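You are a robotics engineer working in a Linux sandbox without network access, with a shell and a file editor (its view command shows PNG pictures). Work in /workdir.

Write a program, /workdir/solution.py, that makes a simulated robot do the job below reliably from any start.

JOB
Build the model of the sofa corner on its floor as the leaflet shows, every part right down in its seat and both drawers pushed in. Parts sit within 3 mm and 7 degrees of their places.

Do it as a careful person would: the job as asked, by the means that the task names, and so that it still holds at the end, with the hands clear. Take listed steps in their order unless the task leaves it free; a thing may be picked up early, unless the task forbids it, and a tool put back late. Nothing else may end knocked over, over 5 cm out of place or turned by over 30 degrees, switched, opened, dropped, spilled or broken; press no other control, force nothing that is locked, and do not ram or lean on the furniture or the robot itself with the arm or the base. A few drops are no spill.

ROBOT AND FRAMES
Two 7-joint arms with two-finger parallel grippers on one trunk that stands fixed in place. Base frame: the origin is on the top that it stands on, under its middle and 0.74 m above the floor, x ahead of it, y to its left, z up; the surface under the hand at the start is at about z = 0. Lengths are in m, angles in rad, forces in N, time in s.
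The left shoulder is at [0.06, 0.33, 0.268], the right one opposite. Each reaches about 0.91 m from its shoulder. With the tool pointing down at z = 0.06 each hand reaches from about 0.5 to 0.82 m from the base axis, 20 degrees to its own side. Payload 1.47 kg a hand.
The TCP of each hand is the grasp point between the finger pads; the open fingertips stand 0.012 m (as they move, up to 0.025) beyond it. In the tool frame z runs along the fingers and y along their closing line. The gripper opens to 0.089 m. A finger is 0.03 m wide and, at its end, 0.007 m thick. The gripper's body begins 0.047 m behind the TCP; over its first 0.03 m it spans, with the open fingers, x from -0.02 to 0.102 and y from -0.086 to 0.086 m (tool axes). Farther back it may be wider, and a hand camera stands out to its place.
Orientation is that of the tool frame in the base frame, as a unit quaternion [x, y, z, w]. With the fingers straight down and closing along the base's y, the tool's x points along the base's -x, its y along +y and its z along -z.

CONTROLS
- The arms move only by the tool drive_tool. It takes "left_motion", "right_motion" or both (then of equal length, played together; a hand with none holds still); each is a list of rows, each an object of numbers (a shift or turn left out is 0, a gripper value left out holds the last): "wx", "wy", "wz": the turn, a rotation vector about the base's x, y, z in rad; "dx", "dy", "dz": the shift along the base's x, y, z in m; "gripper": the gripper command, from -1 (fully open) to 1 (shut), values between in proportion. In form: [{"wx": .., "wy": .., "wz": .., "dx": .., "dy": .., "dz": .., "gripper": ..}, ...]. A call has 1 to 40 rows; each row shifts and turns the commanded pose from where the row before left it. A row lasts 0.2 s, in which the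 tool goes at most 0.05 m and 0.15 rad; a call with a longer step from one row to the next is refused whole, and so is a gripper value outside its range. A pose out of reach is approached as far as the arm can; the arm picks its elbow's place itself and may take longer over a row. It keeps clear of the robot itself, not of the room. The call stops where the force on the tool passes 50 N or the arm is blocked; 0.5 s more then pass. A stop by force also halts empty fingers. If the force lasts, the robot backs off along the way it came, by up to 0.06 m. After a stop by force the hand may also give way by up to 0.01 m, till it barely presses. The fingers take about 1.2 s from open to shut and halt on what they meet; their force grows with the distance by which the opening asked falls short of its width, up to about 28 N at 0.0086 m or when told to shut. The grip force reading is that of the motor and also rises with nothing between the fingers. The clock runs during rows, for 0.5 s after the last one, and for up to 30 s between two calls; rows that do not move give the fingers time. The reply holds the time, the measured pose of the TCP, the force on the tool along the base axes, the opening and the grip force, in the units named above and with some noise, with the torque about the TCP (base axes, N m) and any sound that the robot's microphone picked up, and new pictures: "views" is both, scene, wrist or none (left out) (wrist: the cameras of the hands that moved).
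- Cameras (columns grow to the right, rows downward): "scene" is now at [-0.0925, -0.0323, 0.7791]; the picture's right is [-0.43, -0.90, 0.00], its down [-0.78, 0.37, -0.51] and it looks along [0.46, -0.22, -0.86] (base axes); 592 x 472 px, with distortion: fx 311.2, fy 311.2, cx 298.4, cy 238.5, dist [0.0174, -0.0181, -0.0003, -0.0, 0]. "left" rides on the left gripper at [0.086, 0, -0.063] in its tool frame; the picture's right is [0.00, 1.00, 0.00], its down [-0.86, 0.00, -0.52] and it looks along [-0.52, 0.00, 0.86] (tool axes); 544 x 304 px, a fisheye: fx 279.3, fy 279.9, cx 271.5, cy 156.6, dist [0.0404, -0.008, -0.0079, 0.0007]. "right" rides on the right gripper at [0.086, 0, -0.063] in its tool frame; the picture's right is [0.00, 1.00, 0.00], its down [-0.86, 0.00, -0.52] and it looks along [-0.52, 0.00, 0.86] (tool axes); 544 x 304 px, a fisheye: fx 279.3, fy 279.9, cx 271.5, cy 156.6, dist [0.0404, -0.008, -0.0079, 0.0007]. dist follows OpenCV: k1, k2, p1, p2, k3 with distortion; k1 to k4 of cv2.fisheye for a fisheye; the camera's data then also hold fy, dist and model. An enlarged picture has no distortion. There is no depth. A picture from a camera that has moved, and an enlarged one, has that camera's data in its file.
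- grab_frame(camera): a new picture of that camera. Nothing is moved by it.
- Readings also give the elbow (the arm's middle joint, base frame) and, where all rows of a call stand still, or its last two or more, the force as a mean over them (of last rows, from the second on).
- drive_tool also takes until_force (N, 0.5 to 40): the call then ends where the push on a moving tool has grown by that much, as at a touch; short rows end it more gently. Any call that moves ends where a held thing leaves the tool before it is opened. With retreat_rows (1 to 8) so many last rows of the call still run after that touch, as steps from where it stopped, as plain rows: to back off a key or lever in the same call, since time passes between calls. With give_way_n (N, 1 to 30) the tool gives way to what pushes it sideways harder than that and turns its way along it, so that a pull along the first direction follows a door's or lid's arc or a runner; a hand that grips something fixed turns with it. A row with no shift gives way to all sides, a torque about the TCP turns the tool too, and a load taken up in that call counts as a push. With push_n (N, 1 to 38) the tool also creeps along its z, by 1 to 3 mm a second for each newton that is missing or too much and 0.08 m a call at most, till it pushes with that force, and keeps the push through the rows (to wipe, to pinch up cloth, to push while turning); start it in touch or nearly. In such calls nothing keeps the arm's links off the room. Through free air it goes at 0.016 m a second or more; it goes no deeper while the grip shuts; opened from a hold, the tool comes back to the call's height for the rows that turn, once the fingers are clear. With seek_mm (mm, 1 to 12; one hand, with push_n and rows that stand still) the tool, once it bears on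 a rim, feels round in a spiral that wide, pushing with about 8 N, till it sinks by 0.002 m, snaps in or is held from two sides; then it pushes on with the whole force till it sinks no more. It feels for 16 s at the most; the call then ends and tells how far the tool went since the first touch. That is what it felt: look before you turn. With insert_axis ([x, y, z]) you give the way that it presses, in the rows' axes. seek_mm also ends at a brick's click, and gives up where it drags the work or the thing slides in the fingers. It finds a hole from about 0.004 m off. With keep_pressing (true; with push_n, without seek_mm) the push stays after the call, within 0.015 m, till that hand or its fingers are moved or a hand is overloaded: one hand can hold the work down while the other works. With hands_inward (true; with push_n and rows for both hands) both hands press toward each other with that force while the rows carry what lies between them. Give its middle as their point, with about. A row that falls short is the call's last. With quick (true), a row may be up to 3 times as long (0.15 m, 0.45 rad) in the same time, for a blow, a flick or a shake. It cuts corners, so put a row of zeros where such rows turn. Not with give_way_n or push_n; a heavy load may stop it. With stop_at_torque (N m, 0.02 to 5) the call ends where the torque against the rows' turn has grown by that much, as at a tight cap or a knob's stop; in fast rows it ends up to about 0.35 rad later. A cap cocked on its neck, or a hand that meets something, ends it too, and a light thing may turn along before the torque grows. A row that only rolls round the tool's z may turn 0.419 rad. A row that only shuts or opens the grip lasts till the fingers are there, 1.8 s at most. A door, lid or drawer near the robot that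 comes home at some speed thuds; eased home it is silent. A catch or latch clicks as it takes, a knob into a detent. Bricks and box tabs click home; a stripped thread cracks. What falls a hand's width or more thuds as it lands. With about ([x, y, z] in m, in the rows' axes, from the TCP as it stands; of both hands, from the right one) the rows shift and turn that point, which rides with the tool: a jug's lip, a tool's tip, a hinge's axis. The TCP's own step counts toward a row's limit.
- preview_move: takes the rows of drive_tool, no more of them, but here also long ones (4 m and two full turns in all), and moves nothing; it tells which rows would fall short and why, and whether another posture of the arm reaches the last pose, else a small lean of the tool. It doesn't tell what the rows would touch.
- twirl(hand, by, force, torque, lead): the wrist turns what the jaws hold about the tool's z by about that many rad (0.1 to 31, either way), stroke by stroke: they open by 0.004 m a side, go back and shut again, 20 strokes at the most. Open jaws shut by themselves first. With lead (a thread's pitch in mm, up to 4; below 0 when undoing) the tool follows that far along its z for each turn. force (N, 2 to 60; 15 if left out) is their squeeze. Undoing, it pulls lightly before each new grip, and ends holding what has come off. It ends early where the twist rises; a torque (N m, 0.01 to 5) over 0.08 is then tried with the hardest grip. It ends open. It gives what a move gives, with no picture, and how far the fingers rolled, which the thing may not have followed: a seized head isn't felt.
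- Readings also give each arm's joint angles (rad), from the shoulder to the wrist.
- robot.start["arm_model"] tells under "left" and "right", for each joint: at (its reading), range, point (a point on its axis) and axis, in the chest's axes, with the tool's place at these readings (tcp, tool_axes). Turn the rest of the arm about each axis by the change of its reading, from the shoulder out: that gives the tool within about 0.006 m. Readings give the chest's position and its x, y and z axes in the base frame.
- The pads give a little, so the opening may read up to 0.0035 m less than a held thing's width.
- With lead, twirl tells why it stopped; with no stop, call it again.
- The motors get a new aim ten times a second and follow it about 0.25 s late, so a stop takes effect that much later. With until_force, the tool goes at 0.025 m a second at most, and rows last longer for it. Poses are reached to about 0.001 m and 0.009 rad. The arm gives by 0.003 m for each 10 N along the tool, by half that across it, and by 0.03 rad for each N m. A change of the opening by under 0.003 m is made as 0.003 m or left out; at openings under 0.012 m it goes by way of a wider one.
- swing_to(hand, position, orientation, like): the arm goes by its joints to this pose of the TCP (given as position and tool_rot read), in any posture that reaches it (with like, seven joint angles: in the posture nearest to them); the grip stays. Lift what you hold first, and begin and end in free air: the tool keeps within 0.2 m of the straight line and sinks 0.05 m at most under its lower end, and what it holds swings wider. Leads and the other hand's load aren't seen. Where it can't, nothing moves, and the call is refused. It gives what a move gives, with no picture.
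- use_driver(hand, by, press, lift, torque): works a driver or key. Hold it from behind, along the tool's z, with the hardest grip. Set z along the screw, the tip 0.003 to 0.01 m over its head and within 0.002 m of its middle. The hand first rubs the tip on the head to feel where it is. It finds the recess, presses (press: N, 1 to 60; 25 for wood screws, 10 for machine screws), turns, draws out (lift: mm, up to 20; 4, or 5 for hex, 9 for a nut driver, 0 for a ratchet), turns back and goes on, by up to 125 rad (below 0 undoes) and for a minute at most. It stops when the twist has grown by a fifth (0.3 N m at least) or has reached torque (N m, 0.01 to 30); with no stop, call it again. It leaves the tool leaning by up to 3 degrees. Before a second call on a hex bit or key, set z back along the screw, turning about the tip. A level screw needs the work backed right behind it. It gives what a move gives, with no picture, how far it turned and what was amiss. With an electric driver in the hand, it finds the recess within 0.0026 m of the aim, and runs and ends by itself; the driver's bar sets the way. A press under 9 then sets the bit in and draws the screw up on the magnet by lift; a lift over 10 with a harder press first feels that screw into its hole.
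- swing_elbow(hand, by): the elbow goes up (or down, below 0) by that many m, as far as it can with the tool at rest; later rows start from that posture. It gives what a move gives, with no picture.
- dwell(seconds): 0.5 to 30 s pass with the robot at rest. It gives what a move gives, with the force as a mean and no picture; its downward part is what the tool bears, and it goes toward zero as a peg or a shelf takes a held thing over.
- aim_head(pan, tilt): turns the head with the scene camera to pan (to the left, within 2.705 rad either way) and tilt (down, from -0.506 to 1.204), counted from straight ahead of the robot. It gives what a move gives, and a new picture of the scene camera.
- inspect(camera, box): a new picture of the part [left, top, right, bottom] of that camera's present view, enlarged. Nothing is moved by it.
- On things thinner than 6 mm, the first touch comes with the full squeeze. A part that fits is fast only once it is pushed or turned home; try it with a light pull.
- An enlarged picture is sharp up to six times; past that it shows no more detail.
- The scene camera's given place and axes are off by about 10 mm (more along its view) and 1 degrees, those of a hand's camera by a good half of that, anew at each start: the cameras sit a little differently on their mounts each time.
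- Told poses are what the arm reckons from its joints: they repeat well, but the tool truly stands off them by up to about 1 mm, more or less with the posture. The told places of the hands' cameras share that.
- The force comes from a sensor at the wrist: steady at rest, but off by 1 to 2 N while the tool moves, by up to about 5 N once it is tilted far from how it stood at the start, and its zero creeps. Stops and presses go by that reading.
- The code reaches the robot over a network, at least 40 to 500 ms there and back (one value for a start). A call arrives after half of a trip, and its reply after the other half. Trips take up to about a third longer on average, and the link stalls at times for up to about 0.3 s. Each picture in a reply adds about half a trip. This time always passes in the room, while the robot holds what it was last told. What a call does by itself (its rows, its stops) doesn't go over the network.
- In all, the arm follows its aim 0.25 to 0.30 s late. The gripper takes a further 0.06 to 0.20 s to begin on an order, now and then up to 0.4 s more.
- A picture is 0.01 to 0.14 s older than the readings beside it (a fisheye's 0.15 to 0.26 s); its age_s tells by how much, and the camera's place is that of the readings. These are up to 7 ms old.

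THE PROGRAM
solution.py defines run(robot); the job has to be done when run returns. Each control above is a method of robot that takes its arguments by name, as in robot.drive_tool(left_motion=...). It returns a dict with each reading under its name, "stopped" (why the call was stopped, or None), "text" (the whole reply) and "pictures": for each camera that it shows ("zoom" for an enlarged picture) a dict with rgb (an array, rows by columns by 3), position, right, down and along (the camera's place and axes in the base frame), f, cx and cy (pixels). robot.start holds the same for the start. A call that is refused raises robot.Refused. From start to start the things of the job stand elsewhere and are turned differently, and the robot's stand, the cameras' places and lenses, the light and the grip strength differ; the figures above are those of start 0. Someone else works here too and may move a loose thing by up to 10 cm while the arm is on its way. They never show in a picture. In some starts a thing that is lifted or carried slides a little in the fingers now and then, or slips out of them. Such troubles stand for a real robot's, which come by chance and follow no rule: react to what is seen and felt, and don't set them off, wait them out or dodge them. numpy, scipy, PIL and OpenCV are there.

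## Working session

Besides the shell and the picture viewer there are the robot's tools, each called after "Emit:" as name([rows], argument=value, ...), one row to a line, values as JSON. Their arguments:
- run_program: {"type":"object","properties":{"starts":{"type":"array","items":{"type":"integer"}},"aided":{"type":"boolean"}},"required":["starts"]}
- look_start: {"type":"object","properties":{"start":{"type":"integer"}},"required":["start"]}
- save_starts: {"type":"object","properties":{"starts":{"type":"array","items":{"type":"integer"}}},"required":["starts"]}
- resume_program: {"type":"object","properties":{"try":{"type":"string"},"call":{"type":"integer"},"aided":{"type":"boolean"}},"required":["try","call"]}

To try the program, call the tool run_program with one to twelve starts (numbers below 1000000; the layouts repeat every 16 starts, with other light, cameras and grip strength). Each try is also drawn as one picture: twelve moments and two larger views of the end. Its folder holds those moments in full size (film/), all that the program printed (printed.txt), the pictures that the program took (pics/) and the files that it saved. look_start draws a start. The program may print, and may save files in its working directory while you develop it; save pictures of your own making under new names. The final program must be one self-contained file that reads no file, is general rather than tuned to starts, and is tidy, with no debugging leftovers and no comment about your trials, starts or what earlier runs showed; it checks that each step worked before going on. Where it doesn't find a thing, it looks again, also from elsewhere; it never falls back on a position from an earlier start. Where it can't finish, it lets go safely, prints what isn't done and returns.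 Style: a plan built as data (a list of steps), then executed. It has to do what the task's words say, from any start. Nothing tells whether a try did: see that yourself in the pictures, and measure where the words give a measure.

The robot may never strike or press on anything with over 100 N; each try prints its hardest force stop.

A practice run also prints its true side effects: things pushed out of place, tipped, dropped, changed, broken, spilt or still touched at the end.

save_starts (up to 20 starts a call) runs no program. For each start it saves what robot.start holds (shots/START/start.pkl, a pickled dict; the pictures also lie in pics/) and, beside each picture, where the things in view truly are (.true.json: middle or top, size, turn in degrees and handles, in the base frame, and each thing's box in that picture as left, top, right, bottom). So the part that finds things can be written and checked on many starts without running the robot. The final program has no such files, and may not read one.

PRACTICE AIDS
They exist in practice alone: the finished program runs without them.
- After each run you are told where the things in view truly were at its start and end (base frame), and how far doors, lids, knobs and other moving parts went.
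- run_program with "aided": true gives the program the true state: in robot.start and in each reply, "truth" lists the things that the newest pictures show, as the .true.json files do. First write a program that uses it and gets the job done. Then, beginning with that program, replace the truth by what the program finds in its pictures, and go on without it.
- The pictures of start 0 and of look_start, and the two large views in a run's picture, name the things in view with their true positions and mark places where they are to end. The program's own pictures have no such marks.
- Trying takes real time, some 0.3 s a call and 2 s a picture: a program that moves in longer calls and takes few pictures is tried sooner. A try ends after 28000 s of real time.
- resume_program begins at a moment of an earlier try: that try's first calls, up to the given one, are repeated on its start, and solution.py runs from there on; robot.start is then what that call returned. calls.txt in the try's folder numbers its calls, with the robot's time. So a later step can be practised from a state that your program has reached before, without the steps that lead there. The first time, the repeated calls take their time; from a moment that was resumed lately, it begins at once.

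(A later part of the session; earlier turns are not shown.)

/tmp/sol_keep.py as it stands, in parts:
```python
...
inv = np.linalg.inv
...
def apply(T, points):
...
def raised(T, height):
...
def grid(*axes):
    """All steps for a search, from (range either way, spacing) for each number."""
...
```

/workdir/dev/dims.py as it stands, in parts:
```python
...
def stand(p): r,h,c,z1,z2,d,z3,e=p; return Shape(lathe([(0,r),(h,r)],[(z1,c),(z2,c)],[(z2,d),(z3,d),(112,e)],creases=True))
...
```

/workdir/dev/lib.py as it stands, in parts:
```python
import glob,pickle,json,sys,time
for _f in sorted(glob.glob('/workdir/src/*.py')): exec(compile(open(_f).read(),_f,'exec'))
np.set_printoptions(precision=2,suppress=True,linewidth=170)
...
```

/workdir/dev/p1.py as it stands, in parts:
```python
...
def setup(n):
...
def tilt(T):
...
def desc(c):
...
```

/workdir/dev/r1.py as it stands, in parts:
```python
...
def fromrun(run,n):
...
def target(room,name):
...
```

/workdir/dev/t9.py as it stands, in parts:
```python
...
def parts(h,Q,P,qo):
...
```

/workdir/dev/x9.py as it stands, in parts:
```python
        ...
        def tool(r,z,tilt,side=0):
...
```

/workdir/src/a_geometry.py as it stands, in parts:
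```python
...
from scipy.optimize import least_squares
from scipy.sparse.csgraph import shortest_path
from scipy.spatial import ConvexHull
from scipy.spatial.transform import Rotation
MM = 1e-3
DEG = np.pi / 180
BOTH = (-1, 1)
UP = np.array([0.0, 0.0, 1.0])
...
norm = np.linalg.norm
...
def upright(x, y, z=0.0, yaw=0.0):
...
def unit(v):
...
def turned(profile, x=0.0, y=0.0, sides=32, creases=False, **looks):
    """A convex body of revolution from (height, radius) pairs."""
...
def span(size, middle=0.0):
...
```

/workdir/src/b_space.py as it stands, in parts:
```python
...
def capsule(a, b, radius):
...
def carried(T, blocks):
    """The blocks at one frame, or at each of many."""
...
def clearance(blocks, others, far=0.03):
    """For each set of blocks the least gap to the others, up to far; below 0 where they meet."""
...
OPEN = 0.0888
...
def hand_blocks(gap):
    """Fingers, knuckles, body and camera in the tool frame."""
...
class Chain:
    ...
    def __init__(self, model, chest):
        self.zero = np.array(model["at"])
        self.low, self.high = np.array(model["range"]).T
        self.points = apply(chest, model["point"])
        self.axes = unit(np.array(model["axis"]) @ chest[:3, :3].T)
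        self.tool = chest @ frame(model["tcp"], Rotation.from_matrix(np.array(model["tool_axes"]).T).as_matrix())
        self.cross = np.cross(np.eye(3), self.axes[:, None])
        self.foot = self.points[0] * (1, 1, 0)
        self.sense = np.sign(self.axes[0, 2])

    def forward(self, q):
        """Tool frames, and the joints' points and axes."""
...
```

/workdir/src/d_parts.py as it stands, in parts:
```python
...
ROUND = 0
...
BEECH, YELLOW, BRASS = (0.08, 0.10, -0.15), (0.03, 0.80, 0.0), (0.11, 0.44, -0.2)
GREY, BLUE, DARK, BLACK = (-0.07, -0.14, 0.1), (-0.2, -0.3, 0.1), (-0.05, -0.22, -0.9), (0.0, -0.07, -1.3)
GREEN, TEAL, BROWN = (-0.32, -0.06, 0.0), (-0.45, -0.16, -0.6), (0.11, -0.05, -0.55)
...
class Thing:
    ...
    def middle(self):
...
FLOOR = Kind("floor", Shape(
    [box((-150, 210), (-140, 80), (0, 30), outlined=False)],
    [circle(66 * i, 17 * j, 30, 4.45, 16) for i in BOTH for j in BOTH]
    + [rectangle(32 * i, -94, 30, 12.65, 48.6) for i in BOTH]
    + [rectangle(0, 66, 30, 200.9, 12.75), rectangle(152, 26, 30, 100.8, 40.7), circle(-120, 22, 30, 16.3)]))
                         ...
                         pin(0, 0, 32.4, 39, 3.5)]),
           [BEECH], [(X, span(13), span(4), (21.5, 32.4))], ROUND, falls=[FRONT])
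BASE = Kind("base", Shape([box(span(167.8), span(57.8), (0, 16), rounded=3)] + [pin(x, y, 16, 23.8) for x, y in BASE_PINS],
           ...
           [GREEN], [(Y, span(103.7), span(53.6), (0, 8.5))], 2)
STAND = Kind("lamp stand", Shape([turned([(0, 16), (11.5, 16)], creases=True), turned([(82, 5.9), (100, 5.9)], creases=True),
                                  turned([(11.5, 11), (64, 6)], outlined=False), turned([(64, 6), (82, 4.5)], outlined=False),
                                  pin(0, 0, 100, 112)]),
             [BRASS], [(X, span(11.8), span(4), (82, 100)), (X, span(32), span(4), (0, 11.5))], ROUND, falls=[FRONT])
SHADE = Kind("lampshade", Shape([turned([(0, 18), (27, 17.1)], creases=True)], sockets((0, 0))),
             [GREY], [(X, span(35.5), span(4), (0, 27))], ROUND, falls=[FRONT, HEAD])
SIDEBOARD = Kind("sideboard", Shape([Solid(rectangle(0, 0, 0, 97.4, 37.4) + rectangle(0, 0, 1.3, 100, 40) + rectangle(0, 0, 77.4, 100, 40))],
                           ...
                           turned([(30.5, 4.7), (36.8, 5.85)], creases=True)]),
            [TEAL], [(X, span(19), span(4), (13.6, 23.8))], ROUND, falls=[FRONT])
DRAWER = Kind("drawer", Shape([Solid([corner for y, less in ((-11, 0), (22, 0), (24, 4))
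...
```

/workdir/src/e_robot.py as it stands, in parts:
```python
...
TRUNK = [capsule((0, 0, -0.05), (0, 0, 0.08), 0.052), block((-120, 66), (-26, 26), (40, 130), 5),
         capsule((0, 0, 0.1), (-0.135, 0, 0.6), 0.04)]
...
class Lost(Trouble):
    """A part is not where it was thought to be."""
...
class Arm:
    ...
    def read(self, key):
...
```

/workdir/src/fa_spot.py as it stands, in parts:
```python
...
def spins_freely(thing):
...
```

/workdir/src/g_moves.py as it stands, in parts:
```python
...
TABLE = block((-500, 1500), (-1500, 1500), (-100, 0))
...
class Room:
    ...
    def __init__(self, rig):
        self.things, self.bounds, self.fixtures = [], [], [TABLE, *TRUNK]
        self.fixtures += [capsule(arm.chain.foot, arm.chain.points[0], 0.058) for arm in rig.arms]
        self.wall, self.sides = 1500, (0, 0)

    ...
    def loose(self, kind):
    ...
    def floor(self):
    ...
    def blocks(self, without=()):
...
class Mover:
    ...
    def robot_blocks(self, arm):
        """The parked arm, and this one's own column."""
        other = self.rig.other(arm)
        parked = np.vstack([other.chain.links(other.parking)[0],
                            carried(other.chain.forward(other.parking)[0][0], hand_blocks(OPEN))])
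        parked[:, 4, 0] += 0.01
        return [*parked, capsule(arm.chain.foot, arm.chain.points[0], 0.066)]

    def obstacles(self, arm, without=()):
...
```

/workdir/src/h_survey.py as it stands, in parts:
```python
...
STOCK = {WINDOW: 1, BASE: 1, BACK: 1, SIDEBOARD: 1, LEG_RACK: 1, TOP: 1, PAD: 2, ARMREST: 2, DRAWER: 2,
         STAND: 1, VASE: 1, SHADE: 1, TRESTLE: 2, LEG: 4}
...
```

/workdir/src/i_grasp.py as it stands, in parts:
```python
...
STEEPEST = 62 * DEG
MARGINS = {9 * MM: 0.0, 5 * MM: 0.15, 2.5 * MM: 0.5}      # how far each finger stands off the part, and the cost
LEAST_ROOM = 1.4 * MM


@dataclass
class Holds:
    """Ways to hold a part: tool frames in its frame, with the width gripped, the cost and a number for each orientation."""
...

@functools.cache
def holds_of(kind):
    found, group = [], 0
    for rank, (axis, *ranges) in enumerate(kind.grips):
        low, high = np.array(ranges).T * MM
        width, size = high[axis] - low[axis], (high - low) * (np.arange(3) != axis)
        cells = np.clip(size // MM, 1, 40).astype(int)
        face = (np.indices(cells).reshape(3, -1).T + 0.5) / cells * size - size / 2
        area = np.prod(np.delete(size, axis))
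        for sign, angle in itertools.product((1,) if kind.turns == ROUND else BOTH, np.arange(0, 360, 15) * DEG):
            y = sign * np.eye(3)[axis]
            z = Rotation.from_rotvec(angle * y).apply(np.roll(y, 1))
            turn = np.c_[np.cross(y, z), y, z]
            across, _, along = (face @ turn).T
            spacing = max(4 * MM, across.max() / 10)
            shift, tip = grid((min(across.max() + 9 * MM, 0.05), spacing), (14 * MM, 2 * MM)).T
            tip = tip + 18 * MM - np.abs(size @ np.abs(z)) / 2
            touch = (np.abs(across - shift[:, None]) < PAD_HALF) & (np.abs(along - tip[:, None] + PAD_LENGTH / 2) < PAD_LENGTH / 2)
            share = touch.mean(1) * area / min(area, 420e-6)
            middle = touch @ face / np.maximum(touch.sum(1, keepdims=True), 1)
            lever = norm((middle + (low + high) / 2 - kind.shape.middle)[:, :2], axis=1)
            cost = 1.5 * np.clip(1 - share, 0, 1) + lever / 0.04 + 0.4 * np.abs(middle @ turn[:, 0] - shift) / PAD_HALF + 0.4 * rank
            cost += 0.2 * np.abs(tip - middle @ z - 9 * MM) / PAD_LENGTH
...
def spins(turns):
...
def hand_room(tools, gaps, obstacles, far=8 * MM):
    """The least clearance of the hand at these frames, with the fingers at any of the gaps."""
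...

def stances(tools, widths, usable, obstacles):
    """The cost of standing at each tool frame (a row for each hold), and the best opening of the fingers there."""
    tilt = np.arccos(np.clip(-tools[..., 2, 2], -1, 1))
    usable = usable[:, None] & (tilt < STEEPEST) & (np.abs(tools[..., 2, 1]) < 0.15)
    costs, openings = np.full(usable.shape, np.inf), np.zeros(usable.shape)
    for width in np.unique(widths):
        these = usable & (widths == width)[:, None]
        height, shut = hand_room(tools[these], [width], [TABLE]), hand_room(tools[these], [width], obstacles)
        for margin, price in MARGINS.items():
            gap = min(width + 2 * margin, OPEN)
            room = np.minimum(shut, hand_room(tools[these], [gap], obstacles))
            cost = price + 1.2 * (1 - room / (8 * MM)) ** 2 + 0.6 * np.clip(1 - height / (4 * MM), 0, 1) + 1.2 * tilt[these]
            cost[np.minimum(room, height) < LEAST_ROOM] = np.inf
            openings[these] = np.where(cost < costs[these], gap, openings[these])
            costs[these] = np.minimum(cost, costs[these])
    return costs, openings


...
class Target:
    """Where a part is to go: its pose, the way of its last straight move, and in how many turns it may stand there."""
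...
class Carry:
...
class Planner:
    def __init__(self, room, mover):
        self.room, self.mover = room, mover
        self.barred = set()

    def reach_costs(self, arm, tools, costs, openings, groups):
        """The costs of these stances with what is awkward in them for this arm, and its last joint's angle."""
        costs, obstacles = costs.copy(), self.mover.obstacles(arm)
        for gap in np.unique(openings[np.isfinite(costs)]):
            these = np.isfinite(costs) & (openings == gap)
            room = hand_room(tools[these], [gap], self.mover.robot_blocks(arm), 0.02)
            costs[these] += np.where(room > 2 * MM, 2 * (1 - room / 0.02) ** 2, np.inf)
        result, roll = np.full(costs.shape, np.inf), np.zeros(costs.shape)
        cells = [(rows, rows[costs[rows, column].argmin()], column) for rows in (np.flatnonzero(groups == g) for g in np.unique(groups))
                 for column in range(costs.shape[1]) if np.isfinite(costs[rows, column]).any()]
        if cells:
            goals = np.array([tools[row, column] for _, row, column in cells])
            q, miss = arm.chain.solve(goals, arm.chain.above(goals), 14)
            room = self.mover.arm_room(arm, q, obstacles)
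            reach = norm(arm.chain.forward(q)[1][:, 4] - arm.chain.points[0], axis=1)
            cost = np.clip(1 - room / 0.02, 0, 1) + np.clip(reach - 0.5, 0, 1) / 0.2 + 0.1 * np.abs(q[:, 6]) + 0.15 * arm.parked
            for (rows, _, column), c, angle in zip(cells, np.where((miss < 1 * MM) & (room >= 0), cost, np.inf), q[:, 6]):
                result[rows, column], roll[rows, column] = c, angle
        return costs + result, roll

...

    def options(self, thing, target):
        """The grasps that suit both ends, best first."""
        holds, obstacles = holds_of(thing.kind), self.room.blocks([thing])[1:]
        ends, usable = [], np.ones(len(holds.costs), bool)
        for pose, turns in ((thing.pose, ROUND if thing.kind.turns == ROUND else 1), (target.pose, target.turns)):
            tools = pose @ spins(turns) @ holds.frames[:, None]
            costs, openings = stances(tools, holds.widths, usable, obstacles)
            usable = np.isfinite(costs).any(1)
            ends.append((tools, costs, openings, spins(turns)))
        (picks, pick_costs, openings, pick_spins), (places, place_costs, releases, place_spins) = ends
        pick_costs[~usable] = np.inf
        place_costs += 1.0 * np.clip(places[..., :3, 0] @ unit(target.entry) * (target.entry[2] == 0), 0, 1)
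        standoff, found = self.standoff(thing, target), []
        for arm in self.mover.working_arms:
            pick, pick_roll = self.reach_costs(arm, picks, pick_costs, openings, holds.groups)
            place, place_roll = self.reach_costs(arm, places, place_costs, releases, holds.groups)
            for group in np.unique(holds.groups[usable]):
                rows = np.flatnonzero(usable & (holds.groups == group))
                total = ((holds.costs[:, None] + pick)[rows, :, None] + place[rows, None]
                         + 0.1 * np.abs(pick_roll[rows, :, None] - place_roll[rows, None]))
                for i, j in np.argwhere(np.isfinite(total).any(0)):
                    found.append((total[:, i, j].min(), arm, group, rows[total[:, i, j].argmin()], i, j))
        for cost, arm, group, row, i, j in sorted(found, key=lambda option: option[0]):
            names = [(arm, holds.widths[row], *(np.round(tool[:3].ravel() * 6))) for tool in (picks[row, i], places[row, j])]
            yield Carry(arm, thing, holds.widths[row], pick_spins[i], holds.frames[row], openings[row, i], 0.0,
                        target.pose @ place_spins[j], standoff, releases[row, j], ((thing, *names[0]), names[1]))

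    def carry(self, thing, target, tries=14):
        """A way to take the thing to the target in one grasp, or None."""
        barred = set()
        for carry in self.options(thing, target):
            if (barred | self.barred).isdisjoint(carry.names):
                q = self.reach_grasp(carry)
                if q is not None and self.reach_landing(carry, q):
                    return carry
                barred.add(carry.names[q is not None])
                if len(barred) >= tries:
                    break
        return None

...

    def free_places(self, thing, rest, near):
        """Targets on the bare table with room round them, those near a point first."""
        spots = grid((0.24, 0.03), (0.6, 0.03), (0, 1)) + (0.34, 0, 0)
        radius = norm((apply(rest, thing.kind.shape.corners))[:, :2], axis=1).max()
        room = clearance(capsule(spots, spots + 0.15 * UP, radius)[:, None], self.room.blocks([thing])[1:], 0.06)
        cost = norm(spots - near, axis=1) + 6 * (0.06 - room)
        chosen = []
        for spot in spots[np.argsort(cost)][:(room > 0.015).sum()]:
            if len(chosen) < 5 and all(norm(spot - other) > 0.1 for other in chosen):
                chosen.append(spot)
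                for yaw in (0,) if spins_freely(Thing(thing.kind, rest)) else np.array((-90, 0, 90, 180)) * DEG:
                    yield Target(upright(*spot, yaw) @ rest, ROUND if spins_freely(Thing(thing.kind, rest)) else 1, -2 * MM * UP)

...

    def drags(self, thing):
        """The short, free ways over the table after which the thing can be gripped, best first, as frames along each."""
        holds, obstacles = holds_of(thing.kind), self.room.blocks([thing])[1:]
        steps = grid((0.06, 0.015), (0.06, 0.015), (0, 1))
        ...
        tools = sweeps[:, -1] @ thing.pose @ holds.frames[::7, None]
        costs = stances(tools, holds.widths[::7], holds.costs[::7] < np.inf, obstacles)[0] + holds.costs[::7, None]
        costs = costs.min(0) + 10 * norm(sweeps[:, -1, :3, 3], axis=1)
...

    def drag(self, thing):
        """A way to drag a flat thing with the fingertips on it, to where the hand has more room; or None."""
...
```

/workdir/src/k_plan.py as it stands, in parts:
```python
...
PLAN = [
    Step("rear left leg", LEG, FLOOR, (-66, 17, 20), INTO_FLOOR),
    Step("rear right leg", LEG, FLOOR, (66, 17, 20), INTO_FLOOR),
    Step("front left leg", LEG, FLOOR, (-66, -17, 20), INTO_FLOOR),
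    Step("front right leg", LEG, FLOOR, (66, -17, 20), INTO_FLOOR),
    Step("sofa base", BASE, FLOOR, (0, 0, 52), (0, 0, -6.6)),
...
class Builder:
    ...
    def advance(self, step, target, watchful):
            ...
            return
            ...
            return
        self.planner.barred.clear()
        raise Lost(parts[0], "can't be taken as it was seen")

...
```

View /workdir/pics/m.png

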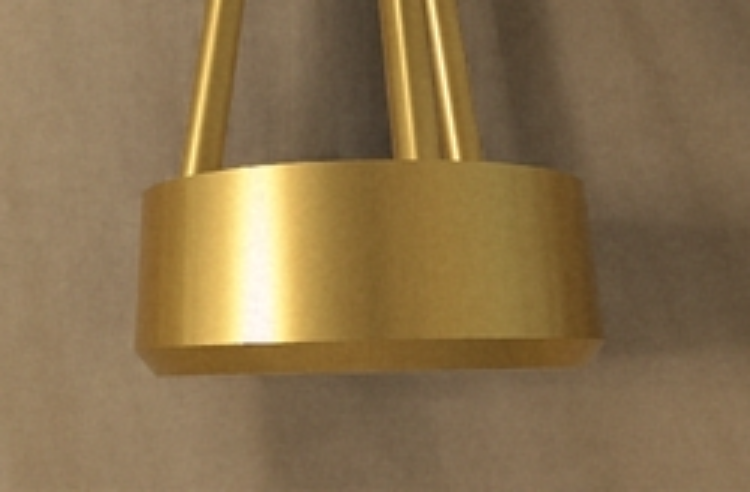

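```bash
cd /workdir; python - <<'EOF'
import re
def sub(f,a,b,n=1):
    s=open(f).read(); assert s.count(a)>=1,(f,a); open(f,'w').write(s.replace(a,b) if n==0 else s.replace(a,b,n))
P='src/d_parts.py'
sub(P,'turned([(0, 16), (11.5, 16)], creases=True)','turned([(0, 14.2), (2, 15.75), (11.9, 15.75)], creases=True)')
sub(P,'turned([(11.5, 11), (64, 6)]','turned([(11.9, 11), (64, 6)]')
sub(P,'(X, span(32), span(4), (0, 11.5))]','(X, span(31.5), span(4), (2, 11.9))]')
sub(P,'[BEECH], [(X, span(13), span(4), (21.5, 32.4))], ROUND','[BEECH], [(X, span(13), span(4), (21.5, 32.4)), (Z, span(4), span(4), (0, 39))], ROUND')
sub(P,'[GREY], [(X, span(35.5), span(4), (0, 27))], ROUND','[GREY], [(X, span(35.5), span(4), (0, 27)), (Z, span(24), span(24), (0, 27))], ROUND')
sub(P,'[TEAL], [(X, span(19), span(4), (13.6, 23.8))], ROUND','[TEAL], [(X, span(19), span(4), (13.6, 23.8)), (Z, span(8), span(8), (0, 36.8))], ROUND')
G='src/g_moves.py'
sub(G,'''        self.things, self.bounds, self.fixtures = [], [], [TABLE, *TRUNK]
        self.fixtures += [capsule(arm.chain.foot, arm.chain.points[0], 0.058) for arm in rig.arms]
''','''        self.things, self.bounds, self.fixtures = [], [], [TABLE, *TRUNK]
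        self.fixtures += [arm.chain.column for arm in rig.arms]
''')
sub(G,'''        """The parked arm, and this one's own column."""
        other = self.rig.other(arm)
        parked = np.vstack([other.chain.links(other.parking)[0],
                            carried(other.chain.forward(other.parking)[0][0], hand_blocks(OPEN))])
        parked[:, 4, 0] += 0.01
        return [*parked, capsule(arm.chain.foot, arm.chain.points[0], 0.066)]
''','''        """The trunk, the parked arm, and this one's own column."""
        other = self.rig.other(arm)
        parked = np.vstack([other.chain.links(other.parking)[0],
                            carried(other.chain.forward(other.parking)[0][0], hand_blocks(OPEN))])
        parked[:, 4, 0] += 0.008
        return [*TRUNK, *parked, arm.chain.column]
''')
B='src/b_space.py'
sub(B,'''        self.sense = np.sign(self.axes[0, 2])
''','''        self.column = capsule(self.foot, self.points[0], 0.063)
        self.sense = np.sign(self.axes[0, 2])
''')
I='src/i_grasp.py'
sub(I,'''        for sign, angle in itertools.product((1,) if kind.turns == ROUND else BOTH, np.arange(0, 360, 15) * DEG):
''','''        signs = (1,) if kind.turns == ROUND and axis != Z else BOTH
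        angles = (0,) if kind.turns == ROUND and axis == Z else np.arange(0, 360, 15) * DEG
        for sign, angle in itertools.product(signs, angles):
''')
sub(I,'''    usable = usable[:, None] & (tilt < STEEPEST) & (np.abs(tools[..., 2, 1]) < 0.15)
''','''    lean = np.abs(tools[..., 2, 1])
    usable = usable[:, None] & (tilt < STEEPEST) & (lean < 0.55)
''')
sub(I,'''            room = np.minimum(shut, hand_room(tools[these], [gap], obstacles))
            cost = price + 1.2 * (1 - room / (8 * MM)) ** 2 + 0.6 * np.clip(1 - height / (4 * MM), 0, 1) + 1.2 * tilt[these]
            cost[np.minimum(room, height) < LEAST_ROOM] = np.inf
''','''            room = np.minimum(shut, hand_room(tools[these], [gap], obstacles))
            low = np.minimum(height, hand_room(tools[these], [gap], [TABLE]))
            cost = price + 1.2 * (1 - room / (8 * MM)) ** 2 + 0.6 * np.clip(1 - low / (4 * MM), 0, 1) + (1.2 * tilt + 3 * lean)[these]
            cost[np.minimum(room, low) < LEAST_ROOM] = np.inf
''')
sub(I,'''            room = hand_room(tools[these], [gap], self.mover.robot_blocks(arm), 0.02)
            costs[these] += np.where(room > 2 * MM, 2 * (1 - room / 0.02) ** 2, np.inf)
''','''            room = hand_room(tools[these], [gap], self.mover.robot_blocks(arm), 0.03)
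            costs[these] += np.where(room > 4 * MM, np.interp(room, (4 * MM, SHY - 2 * MM, SHY, 0.03), (12, 8, 1, 0)), np.inf)
''')
sub(I,'''LEAST_ROOM = 1.4 * MM
''','''LEAST_ROOM = 1.4 * MM
SHY = 22 * MM           # the robot seldom lets a hand come nearer to its body than this
REGRIP = 4.0            # the cost of one more carry
''')
s=open(I).read()
a=s.index('@functools.cache\ndef regrips'); b=s.index('@dataclass\nclass Target')
s=s[:a]+'''def outlook(kind, pose, turns, usable, obstacles):
    """The tool frames of the usable holds on a part at this pose, a column for each turn; their costs and openings."""
    holds = holds_of(kind)
    tools = pose @ spins(turns) @ holds.frames[usable, None]
    return tools, *stances(tools, holds.widths[usable], obstacles)


@functools.cache
def table_holds(kind):
    """For each way that a part can rest, the holds in which it can be taken from the bare table."""
    every = np.arange(len(holds_of(kind).costs))
    return [every[np.isfinite(outlook(kind, rest, own_turns(kind), every, [])[1]).any(1)] for rest in kind.rests]


def own_turns(kind):
    """In how many turns a loose part may be taken to stand."""
    return ROUND if kind.turns == ROUND else 1


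'''+s[b:]
s=s.replace('def stances(tools, widths, usable, obstacles):','def stances(tools, widths, obstacles):').replace('usable = usable[:, None] & (tilt < STEEPEST) & (lean < 0.55)','usable = (tilt < STEEPEST) & (lean < 0.55)')
a=s.index('    def options(self'); b=s.index('    def carry(self')
s=s[:a]+'''    def options(self, thing, target):
        """The grasps that suit both ends, best first."""
        kind, holds, obstacles = thing.kind, holds_of(thing.kind), self.room.blocks([thing])[1:]
        usable = np.arange(len(holds.costs))
        picks, pick_costs, openings = outlook(kind, thing.pose, own_turns(kind), usable, obstacles)
        usable = usable[np.isfinite(pick_costs).any(1)]
        places, place_costs, releases = outlook(kind, target.pose, target.turns, usable, obstacles)
        picks, pick_costs, openings, groups = picks[usable], pick_costs[usable], openings[usable], holds.groups[usable]
        pick_costs[np.isinf(place_costs).all(1)] = np.inf
        place_costs += 1.0 * np.clip(places[..., :3, 0] @ unit(target.entry) * (target.entry[2] == 0), 0, 1)
        standoff, found = self.standoff(thing, target), []
        for arm in self.mover.working_arms:
            pick, pick_roll = self.reach_costs(arm, picks, pick_costs, openings, groups)
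            place, place_roll = self.reach_costs(arm, places, place_costs, releases, groups)
            for rows in (np.flatnonzero(groups == group) for group in np.unique(groups)):
                total = ((holds.costs[usable[rows], None] + pick[rows])[:, :, None] + place[rows, None]
                         + 0.1 * np.abs(pick_roll[rows, :, None] - place_roll[rows, None]))
                found += [(total[:, i, j].min(), arm, rows[total[:, i, j].argmin()], i, j) for i, j in np.argwhere(np.isfinite(total).any(0))]
        for _, arm, row, i, j in sorted(found, key=lambda option: option[0]):
            width, hold = holds.widths[usable[row]], holds.frames[usable[row]]
            names = [(arm, width, *(np.round(tool[:3].ravel() * 6))) for tool in (picks[row, i], places[row, j])]
            yield Carry(arm, thing, width, spins(own_turns(kind))[i], hold, openings[row, i], 0.0,
                        target.pose @ spins(target.turns)[j], standoff, releases[row, j], ((thing, *names[0]), names[1]))

'''+s[b:]
a=s.index('    def free_places(self'); b=s.index('    def drags(self')
s=s[:a]+'''    def free_spots(self, thing, near):
        """Points on the bare table with room round them, those near a point first."""
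        spots = grid((0.24, 0.03), (0.6, 0.03), (0, 1)) + (0.34, 0, 0)
        posts = capsule(spots, spots + 0.15 * UP, thing.kind.shape.radius)[:, None]
        room = clearance(posts, self.room.blocks([thing])[1:], 0.09)
        chosen = []
        for index in np.argsort(norm(spots - near, axis=1) - 5 * room):
            if len(chosen) < 4 and room[index] > 0.01 and all(norm(spots[index] - other) > 0.1 for other in chosen):
                chosen.append(spots[index])
        return chosen

    def prospects(self, thing, pose, turns, usable):
        """The cost of each arm's taking the thing in each hold at this pose, the hold's own cost halved."""
        holds = holds_of(thing.kind)
        tools, costs, openings = outlook(thing.kind, pose, turns, usable, self.room.blocks([thing])[1:])
        result = np.full((len(self.mover.working_arms), len(holds.costs)), np.inf, np.float32)
        for row, arm in zip(result, self.mover.working_arms):
            row[usable] = self.reach_costs(arm, tools, costs, openings, holds.groups[usable])[0].min(1)
        return (result + holds.costs / 2).ravel()

    def stopovers(self, thing, target, rest_count):
        """Places on the table by way of which the thing gets to the target, best first; and which lead straight there."""
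        kind, turns = thing.kind, own_turns(thing.kind)
        every = np.arange(len(holds_of(kind).costs))
        here, goal = self.prospects(thing, thing.pose, turns, every), self.prospects(thing, target.pose, target.turns, every)
        between = np.array([0.42, np.clip((thing.middle[1] + target.pose[1, 3]) / 2, -0.2, 0.2), 0])
        places, costs = [], []
        for spot, rest, usable in itertools.product(self.free_spots(thing, between), range(rest_count), [None]):
            model = Thing(kind, kind.rests[rest])
            for yaw in (0,) if spins_freely(model) else np.array((-90, 0, 90, 180)) * DEG:
                pose = upright(*spot, yaw) @ model.pose
                if tuple(np.round(pose.ravel(), 2)) not in self.barred:
                    places.append(Target(pose, turns, -2 * MM * UP))
                    costs.append(self.prospects(thing, pose, turns, table_holds(kind)[rest]) + 0.2 * (rest > len(kind.falls)))
        costs = np.reshape(costs, (len(places), len(here)))
        direct = to_go = (costs + goal).min(1)
        links = np.array([(costs + other).min(1) for other in costs]) + REGRIP
        for _ in range(3 * bool(places)):
            to_go = np.minimum(to_go, (links + to_go).min(1))
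        total = (costs + here).min(1) + to_go
        return [(places[k], to_go[k] == direct[k]) for k in np.argsort(total)[:np.isfinite(total).sum()]]

    def could_go_on(self, thing, place, target):
        """Whether the thing could be taken to the target from another place."""
        pose, thing.pose = thing.pose, place.pose
        try:
            return self.carry(thing, target, 4) is not None
        finally:
            thing.pose = pose

    def detour(self, thing, target):
        """A carry to a free place from which the target is easier to reach, or None."""
        for rest_count in (1, len(thing.kind.rests))[int(thing.pose[2, 2] < 0.9):]:
            for place, direct in self.stopovers(thing, target, rest_count)[:8]:
                carry = self.carry(thing, place, 4)
                if carry and (not direct or self.could_go_on(thing, place, target)):
                    self.barred.add(tuple(np.round(place.pose.ravel(), 2)))
                    return carry
        return None

'''+s[b:]
s=s.replace("for spot, rest, usable in itertools.product(self.free_spots(thing, between), range(rest_count), [None]):","for spot, rest in itertools.product(self.free_spots(thing, between), range(rest_count)):")
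s=s.replace("stances(tools, holds.widths[::7], holds.costs[::7] < np.inf, obstacles)[0]","stances(tools, holds.widths[::7], obstacles)[0]")
open(I,'w').write(s)
sub('src/a_geometry.py','from scipy.sparse.csgraph import shortest_path\n','')
EOF
cat > dev/r4.py <<'EOF'
exec(open('/workdir/dev/r1.py').read().split("if __name__=='__main__':\n    for k")[0])
for k in STOCK:
    if k.grips:
        t0=time.time(); n=len(holds_of(k).costs); print(k.name,n,[len(x) for x in table_holds(k)],round(time.time()-t0,1))
def solve(pl,th,tg,n=6):
    pl.barred.clear(); out=[]
    for _ in range(n):
        t0=time.time(); c=pl.carry(th,tg)
        if c: return True,out+[f'carry {desc(c)} {time.time()-t0:.0f}s']
        c=pl.detour(th,tg); how='detour'
        if not c: c=pl.drag(th); how='drag'
        if not c: return False,out+[f'stuck {time.time()-t0:.0f}s']
        th.pose=c.landing; out.append(f'{how} {desc(c)} to {(th.middle*1e3).round().astype(int).tolist()} {th.pose[2,:3].round(1).tolist()} {time.time()-t0:.0f}s')
    return False,out
if __name__=='__main__':
  for run,n,name in (('027_start6',6,'right armrest'),('027_start1',1,'right trestle'),('027_start10',10,'front right leg'),('027_start10',10,'right trestle')):
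    rig,room,mv,pl=fromrun(run,n); st,tg=target(room,name); th=room.loose(st.kind)[-1]
    print(run,name,th.middle*1e3,*solve(pl,th,tg)[1],sep='\n    ')
EOF
python dev/r4.py
```

```text
window 4304 [1202, 0] 0.2
base 4176 [404, 756, 1410, 1410] 0.3
back 10040 [1354, 298, 298, 3620, 3620] 0.7
sideboard 17648 [2708, 2508, 2508, 5912, 5912] 1.1
table top 6928 [164] 0.3
pad 13656 [564, 564, 1366, 1366] 1.0
armrest 20864 [2800, 804, 3614, 3614, 2800] 1.4
drawer 17632 [986, 2602, 2602, 4624] 1.2
lamp stand 2910 [672, 467] 1.3
vase 2572 [304, 220] 1.3
lampshade 2678 [238, 926, 238] 2.0
trestle 13314 [4328, 354, 1576] 0.7
leg 2530 [548, 68] 1.2
027_start6
    right armrest
    [430.    30.     8.45]
    detour L w41 t0/0 m9/9 h[5, 0, 16] so14 to [340, 0, 8] [-1.0, 0.0, 0.0] 13s
    detour R w41 t60/60 m9/9 h[-3, 0, 18] so14 to [430, 60, 16] [0.0, 0.0, 1.0] 14s
    carry R w17 t-0/-0 m9/9 h[0, 0, 19] so56 1s
027_start1
    right trestle
    [ 147.17 -383.38   25.  ]
    carry R w48 t-30/-30 m5/9 h[-10, 0, 23] so22 1s
027_start10
    front right leg
    [ 151.24 -295.22    6.23]
    stuck 7s
027_start10
    right trestle
    [ 116.34 -403.57   25.  ]
    carry R w12 t-30/-30 m9/9 h[0, -28, 30] so22 1s
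```

```bash
cd /workdir; cat > dev/r6.py <<'EOF'
exec(open('/workdir/dev/r1.py').read().split("if __name__=='__main__':\n    for k")[0])
rig,room,mv,pl=fromrun('027_start10',10); st,tg=target(room,'front right leg'); th=room.loose(st.kind)[-1]
print(th.middle*1e3,th.pose[:3,2].round(2)); fl=room.floor; print('in floor',apply(inv(fl.pose),th.middle)*1e3)
holds=holds_of(th.kind); every=np.arange(len(holds.costs))
for name,obs in (('bare',[]),('things',[b for t in room.things if t is not th for b in t.blocks]),('all',room.blocks([th])[1:])):
    tools,c,o=outlook(th.kind,th.pose,0,every,obs); print(name,np.isfinite(c).sum(),{round(w*1e3):int(np.isfinite(c[holds.widths==w]).sum()) for w in np.unique(holds.widths)})
ok=np.argwhere(np.isfinite(c))
col=[rig.arms[1].chain.column]
for r,j in ok[:30]:
    T=tools[r,j]; print(round(holds.widths[r]*1e3),T[:3,2].round(2),T[:3,0].round(2),round(c[r,j],2),hand_room(T[None],[o[r,j]],col,0.05)*1e3)
EOF
python dev/r6.py; ls runs/027_start10/*again* | head -3
```

```text
[ 151.24 -295.22    6.23] [0.88 0.47 0.11]
in floor [  75.51 -189.02    6.23]
bare 68 {13: 68, 39: 0}
things 63 {13: 63, 39: 0}
all 5 {13: 5, 39: 0}
13 [-0.35 -0.19 -0.92] [ 0.81  0.43 -0.4 ] 0.73 [12.92]
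13 [-0.35 -0.19 -0.92] [ 0.81  0.43 -0.4 ] 1.31 [12.12]
13 [-0.35 -0.19 -0.92] [ 0.81  0.43 -0.4 ] 1.22 [16.59]
13 [-0.13 -0.07 -0.99] [ 0.87  0.47 -0.15] 0.87 [2.69]
13 [-0.13 -0.07 -0.99] [ 0.87  0.47 -0.15] 0.81 [6.65]
runs/027_start10/s016_again_leg.jpg
runs/027_start10/s016_again_leg.pkl
runs/027_start10/s017_again_leg.jpg
```

```bash
cd /workdir; rm -f pics/m.png; python dev/mont.py pics/m.png 3 0.8 $(ls runs/027_start10/*again*.jpg | head -3)
```

```text
(no output)
```

View /workdir/pics/m.png

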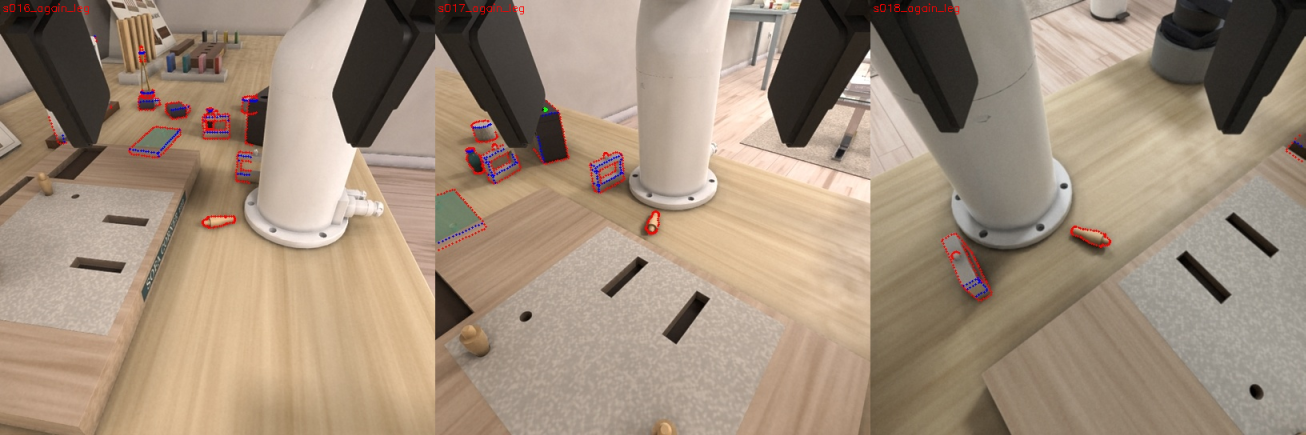

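```bash
cd /workdir; cat > dev/ed.py <<'EOF'
def sub(f,a,b,n=1):
    f='/workdir/src/'+f+'.py'; s=open(f).read(); assert s.count(a)>=1,(f,a); open(f,'w').write(s.replace(a,b) if n==0 else s.replace(a,b,n))
def between(f,a,b,new):
    f='/workdir/src/'+f+'.py'; s=open(f).read(); i=s.index(a); j=s.index(b,i) if b else len(s); open(f,'w').write(s[:i]+new+s[j:])
EOF
python - <<'EOF'
exec(open('/workdir/dev/ed.py').read())
sub('d_parts','(Z, span(4), span(4), (0, 39))','(Z, span(6), span(6), (0, 39))')
sub('i_grasp','spacing = max(4 * MM, across.max() / 10)','spacing = max(4 * MM if area > 100e-6 else 2 * MM, across.max() / 10)')
sub('i_grasp','''            costs[these] += np.where(room > 4 * MM, np.interp(room, (4 * MM, SHY - 2 * MM, SHY, 0.03), (12, 8, 1, 0)), np.inf)
''','''            costs[these] += np.where(room > self.berth, np.interp(room, (0, BERTHS[0], 0.03), (12, 1, 0)), np.inf)
''')
sub('i_grasp','''SHY = 22 * MM           # the robot seldom lets a hand come nearer to its body than this
''','''BERTHS = 21 * MM, 8 * MM    # the room between the hand and the robot's body: what it always allows, and what it may
''')
sub('i_grasp','''        self.barred = set()

''','''        self.barred, self.berth = set(), BERTHS[0]

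    def begin(self, bold=False):
        """Forget what has been tried. A bold planner also tries grasps close to the robot's body."""
        self.barred, self.berth = set(), BERTHS[bold]

''')
sub('k_plan','''        self.planner.barred.clear()
        raise Lost(parts[0]''','''        self.planner.begin(bold=True)
        raise Lost(parts[0]''')
sub('k_plan','''        self.planner.barred.clear()
        for attempt''','''        self.planner.begin()
        for attempt''')
EOF
sed -i 's/pl.barred.clear(); out=\[\]/pl.begin(); out=[]/' dev/r4.py; python dev/r6.py | head -30; python dev/r4.py
```

```text
[ 151.24 -295.22    6.23] [0.88 0.47 0.11]
in floor [  75.51 -189.02    6.23]
bare 179 {13: 153, 39: 26}
things 169 {13: 143, 39: 26}
all 10 {13: 10, 39: 0}
13 [-0.35 -0.19 -0.92] [ 0.81  0.43 -0.4 ] 1.04 [10.29]
13 [-0.35 -0.19 -0.92] [ 0.81  0.43 -0.4 ] 0.73 [12.92]
13 [-0.35 -0.19 -0.92] [ 0.81  0.43 -0.4 ] 1.31 [12.12]
13 [-0.35 -0.19 -0.92] [ 0.81  0.43 -0.4 ] 0.96 [14.75]
13 [-0.35 -0.19 -0.92] [ 0.81  0.43 -0.4 ] 1.6 [13.96]
13 [-0.35 -0.19 -0.92] [ 0.81  0.43 -0.4 ] 1.22 [16.59]
13 [-0.35 -0.19 -0.92] [ 0.81  0.43 -0.4 ] 1.51 [18.42]
13 [-0.13 -0.07 -0.99] [ 0.87  0.47 -0.15] 0.87 [2.69]
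13 [-0.13 -0.07 -0.99] [ 0.87  0.47 -0.15] 0.64 [4.67]
13 [-0.13 -0.07 -0.99] [ 0.87  0.47 -0.15] 0.81 [6.65]
window 4304 [1202, 0] 0.2
base 4176 [404, 756, 1410, 1410] 0.4
back 10040 [1354, 298, 298, 3620, 3620] 1.0
sideboard 17648 [2708, 2508, 2508, 5912, 5912] 1.2
table top 6928 [164] 0.4
pad 13656 [564, 564, 1366, 1366] 1.0
armrest 20864 [2800, 804, 3614, 3614, 2800] 1.5
drawer 17632 [986, 2602, 2602, 4624] 1.4
lamp stand 5942 [1330, 989] 3.2
vase 5100 [569, 446] 3.2
lampshade 2678 [238, 926, 238] 2.3
trestle 13314 [4328, 354, 1576] 0.8
leg 5048 [1036, 175] 2.7
027_start6
    right armrest
    [430.    30.     8.45]
    detour L w41 t0/0 m9/9 h[5, 0, 16] so14 to [340, 0, 8] [-1.0, 0.0, 0.0] 15s
    detour R w41 t60/60 m9/9 h[-3, 0, 18] so14 to [430, 60, 16] [0.0, 0.0, 1.0] 16s
    carry R w17 t-0/-0 m9/9 h[0, 0, 19] so56 1s
027_start1
    right trestle
    [ 147.17 -383.38   25.  ]
    detour R w12 t-30/-30 m9/9 h[0, -12, 27] so14 to [370, 60, 25] [0.0, 0.0, 1.0] 7s
    carry L w48 t15/15 m9/5 h[-4, 0, 21] so22 1s
027_start10
    front right leg
    [ 151.24 -295.22    6.23]
    stuck 17s
027_start10
    right trestle
    [ 116.34 -403.57   25.  ]
    carry R w12 t-30/-30 m9/9 h[0, -28, 30] so22 1s
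```

```bash
cd /workdir; cat >> dev/r6.py <<'EOF'
print()
tools,c,o=outlook(th.kind,th.pose,0,every,[b for t in room.things if t is not th for b in t.blocks])
best={}
for r,j in np.argwhere(np.isfinite(c)):
    T=tools[r,j]; key=(round(holds.widths[r]*1e3),round(tilt(T)),tuple(T[:2,2].round(1)),tuple(T[:2,0].round(1)))
    best[key]=max(best.get(key,-99),hand_room(T[None],[holds.widths[r]+0.005],col,0.05)[0]*1e3)
for k in sorted(best): print(k[0],k[1],np.array(k[2]),np.array(k[3]),round(best[k]))
EOF
python dev/r6.py | sed -n '/^$/,$p'
```

```text
13 -37 [0.5 0.3] [-0.7 -0.4] -76
13 -23 [-0.4 -0.2] [0.8 0.4] 18
13 -22 [0.3 0.2] [-0.8 -0.4] -75
13 -17 [-0.3  0.1] [0.8 0.5] -11
13 -17 [-0.  -0.3] [0.9 0.4] -15
13 -8 [-0.1 -0.1] [0.9 0.5] 7
13 -7 [0.1 0.1] [-0.9 -0.5] -67
13 7 [0.1 0.1] [0.9 0.5] -21
13 8 [-0.1 -0.1] [-0.9 -0.5] -39
13 17 [-0.3  0.1] [-0.8 -0.5] -40
13 17 [-0.  -0.3] [-0.9 -0.4] -74
13 22 [0.3 0.2] [0.8 0.4] -52
13 23 [-0.4 -0.2] [-0.8 -0.4] -31
13 37 [0.5 0.3] [0.7 0.4] -76
13 52 [0.7 0.4] [0.5 0.3] -99
39 -7 [0.1 0.1] [-0.5  0.9] -48
39 7 [0.1 0.1] [ 0.5 -0.9] -48
```

```bash
cd /workdir; cat > dev/r7.py <<'EOF'
# planner stress test: dropped parts
exec(open('/workdir/dev/r1.py').read().split("if __name__=='__main__':\n    for k")[0])
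def solve(pl,th,tg,n=6):
    pl.begin(); out=[]; bold=False
    for _ in range(n):
        t0=time.time(); c=pl.carry(th,tg)
        if c: return True,out+[f'carry {desc(c)} {time.time()-t0:.0f}s']
        c=pl.detour(th,tg); how='detour'
        if not c: c=pl.drag(th); how='drag'
        if not c:
            if bold: return False,out+[f'stuck {time.time()-t0:.0f}s']
            bold=True; pl.begin(True); out.append('BOLD'); continue
        d=desc(c); th.pose=c.landing; out.append(f'{how} {d} to {(th.middle*1e3).round().astype(int).tolist()} {th.pose[2,:3].round(1).tolist()} {time.time()-t0:.0f}s')
    return False,out
def case(seed):
    rng=np.random.default_rng(seed); n=int(rng.choice([k for k in range(16) if os.path.exists(f'/workdir/dev/set/room{k}.pkl')]))
    rig,room,mv,pl=setup(n); k=rng.integers(len(PLAN)-1)
    for st in PLAN[:k]:
        t=room.loose(st.kind)[0]; t.pose=target(room,st.name)[1].pose; t.seated=True
    st,tg=target(room,PLAN[k].name); th=room.loose(st.kind)[0]; a=th.middle.copy(); kind=th.kind
    w=np.array([1.0]+[2.0]*len(kind.falls)+[0.3]*len(kind.perches)); r=rng.choice(len(w),p=w/w.sum())
    while True:
        s=rng.choice([0,rng.random()]); p=(a+(tg.pose[:3,3]-a)*s)[:2]+rng.normal(0,0.035,2)
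        for z in (0,0.03):
            th.pose=upright(*p,z,rng.uniform(0,6.28))@kind.rests[r]
            loc=apply(inv(room.floor.pose),th.middle)
            if z and not ((loc[:2]>FLOOR.shape.low[:2]+0.01)&(loc[:2]<FLOOR.shape.high[:2]-0.01)).all(): continue
            if clearance(carried(raised(th.pose,0.001),kind.blocks),room.blocks([th])[1:])>0: return n,rig,room,mv,pl,st,tg,th,r
if __name__=='__main__':
  if sys.argv[1]=='run':
    rig,room,mv,pl=fromrun(sys.argv[2],int(sys.argv[2].split('start')[1])); st,tg=target(room,sys.argv[3]); th=room.loose(st.kind)[-1]
    print(th.middle*1e3,*solve(pl,th,tg)[1],sep='\n    ')
  else:
   for seed in range(int(sys.argv[1]),int(sys.argv[2])):
    n,rig,room,mv,pl,st,tg,th,r=case(seed); m=(th.middle*1e3).round().astype(int).tolist(); t0=time.time()
    ok,out=solve(pl,th,tg)
    print(seed,n,st.name,'rest',r,m,'OK' if ok else 'FAIL',len(out),f'{time.time()-t0:.0f}s',' '.join(o.split()[0] for o in out) if ok else ' | '.join(out),flush=True)
EOF
grep -n "^import\|^exec" dev/chk.py | head -3; python dev/r7.py run 027_start10 "front right leg"; export OMP_NUM_THREADS=1 OPENBLAS_NUM_THREADS=1; (timeout 520 python dev/r7.py 0 60 > /tmp/a.txt 2>&1 & timeout 520 python dev/r7.py 60 120 > /tmp/b.txt 2>&1; wait); cat /tmp/a.txt /tmp/b.txt | cut -c1-200
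```

```text
2:exec(open('/workdir/dev/data.py').read())
[ 151.24 -295.22    6.23]
    BOLD
    stuck 17s
Traceback (most recent call last):
  File "/workdir/dev/r7.py", line 35, in <module>
    n,rig,room,mv,pl,st,tg,th,r=case(seed); m=(th.middle*1e3).round().astype(int).tolist(); t0=time.time()
                                ~~~~^^^^^^
  File "/workdir/dev/r7.py", line 16, in case
    rng=np.random.default_rng(seed); n=int(rng.choice([k for k in range(16) if os.path.exists(f'/workdir/dev/set/room{k}.pkl')]))
                                                                               ^^
NameError: name 'os' is not defined. Did you forget to import 'os'?
Traceback (most recent call last):
  File "/workdir/dev/r7.py", line 35, in <module>
    n,rig,room,mv,pl,st,tg,th,r=case(seed); m=(th.middle*1e3).round().astype(int).tolist(); t0=time.time()
                                ~~~~^^^^^^
  File "/workdir/dev/r7.py", line 16, in case
    rng=np.random.default_rng(seed); n=int(rng.choice([k for k in range(16) if os.path.exists(f'/workdir/dev/set/room{k}.pkl')]))
                                                                               ^^
NameError: name 'os' is not defined. Did you forget to import 'os'?
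```

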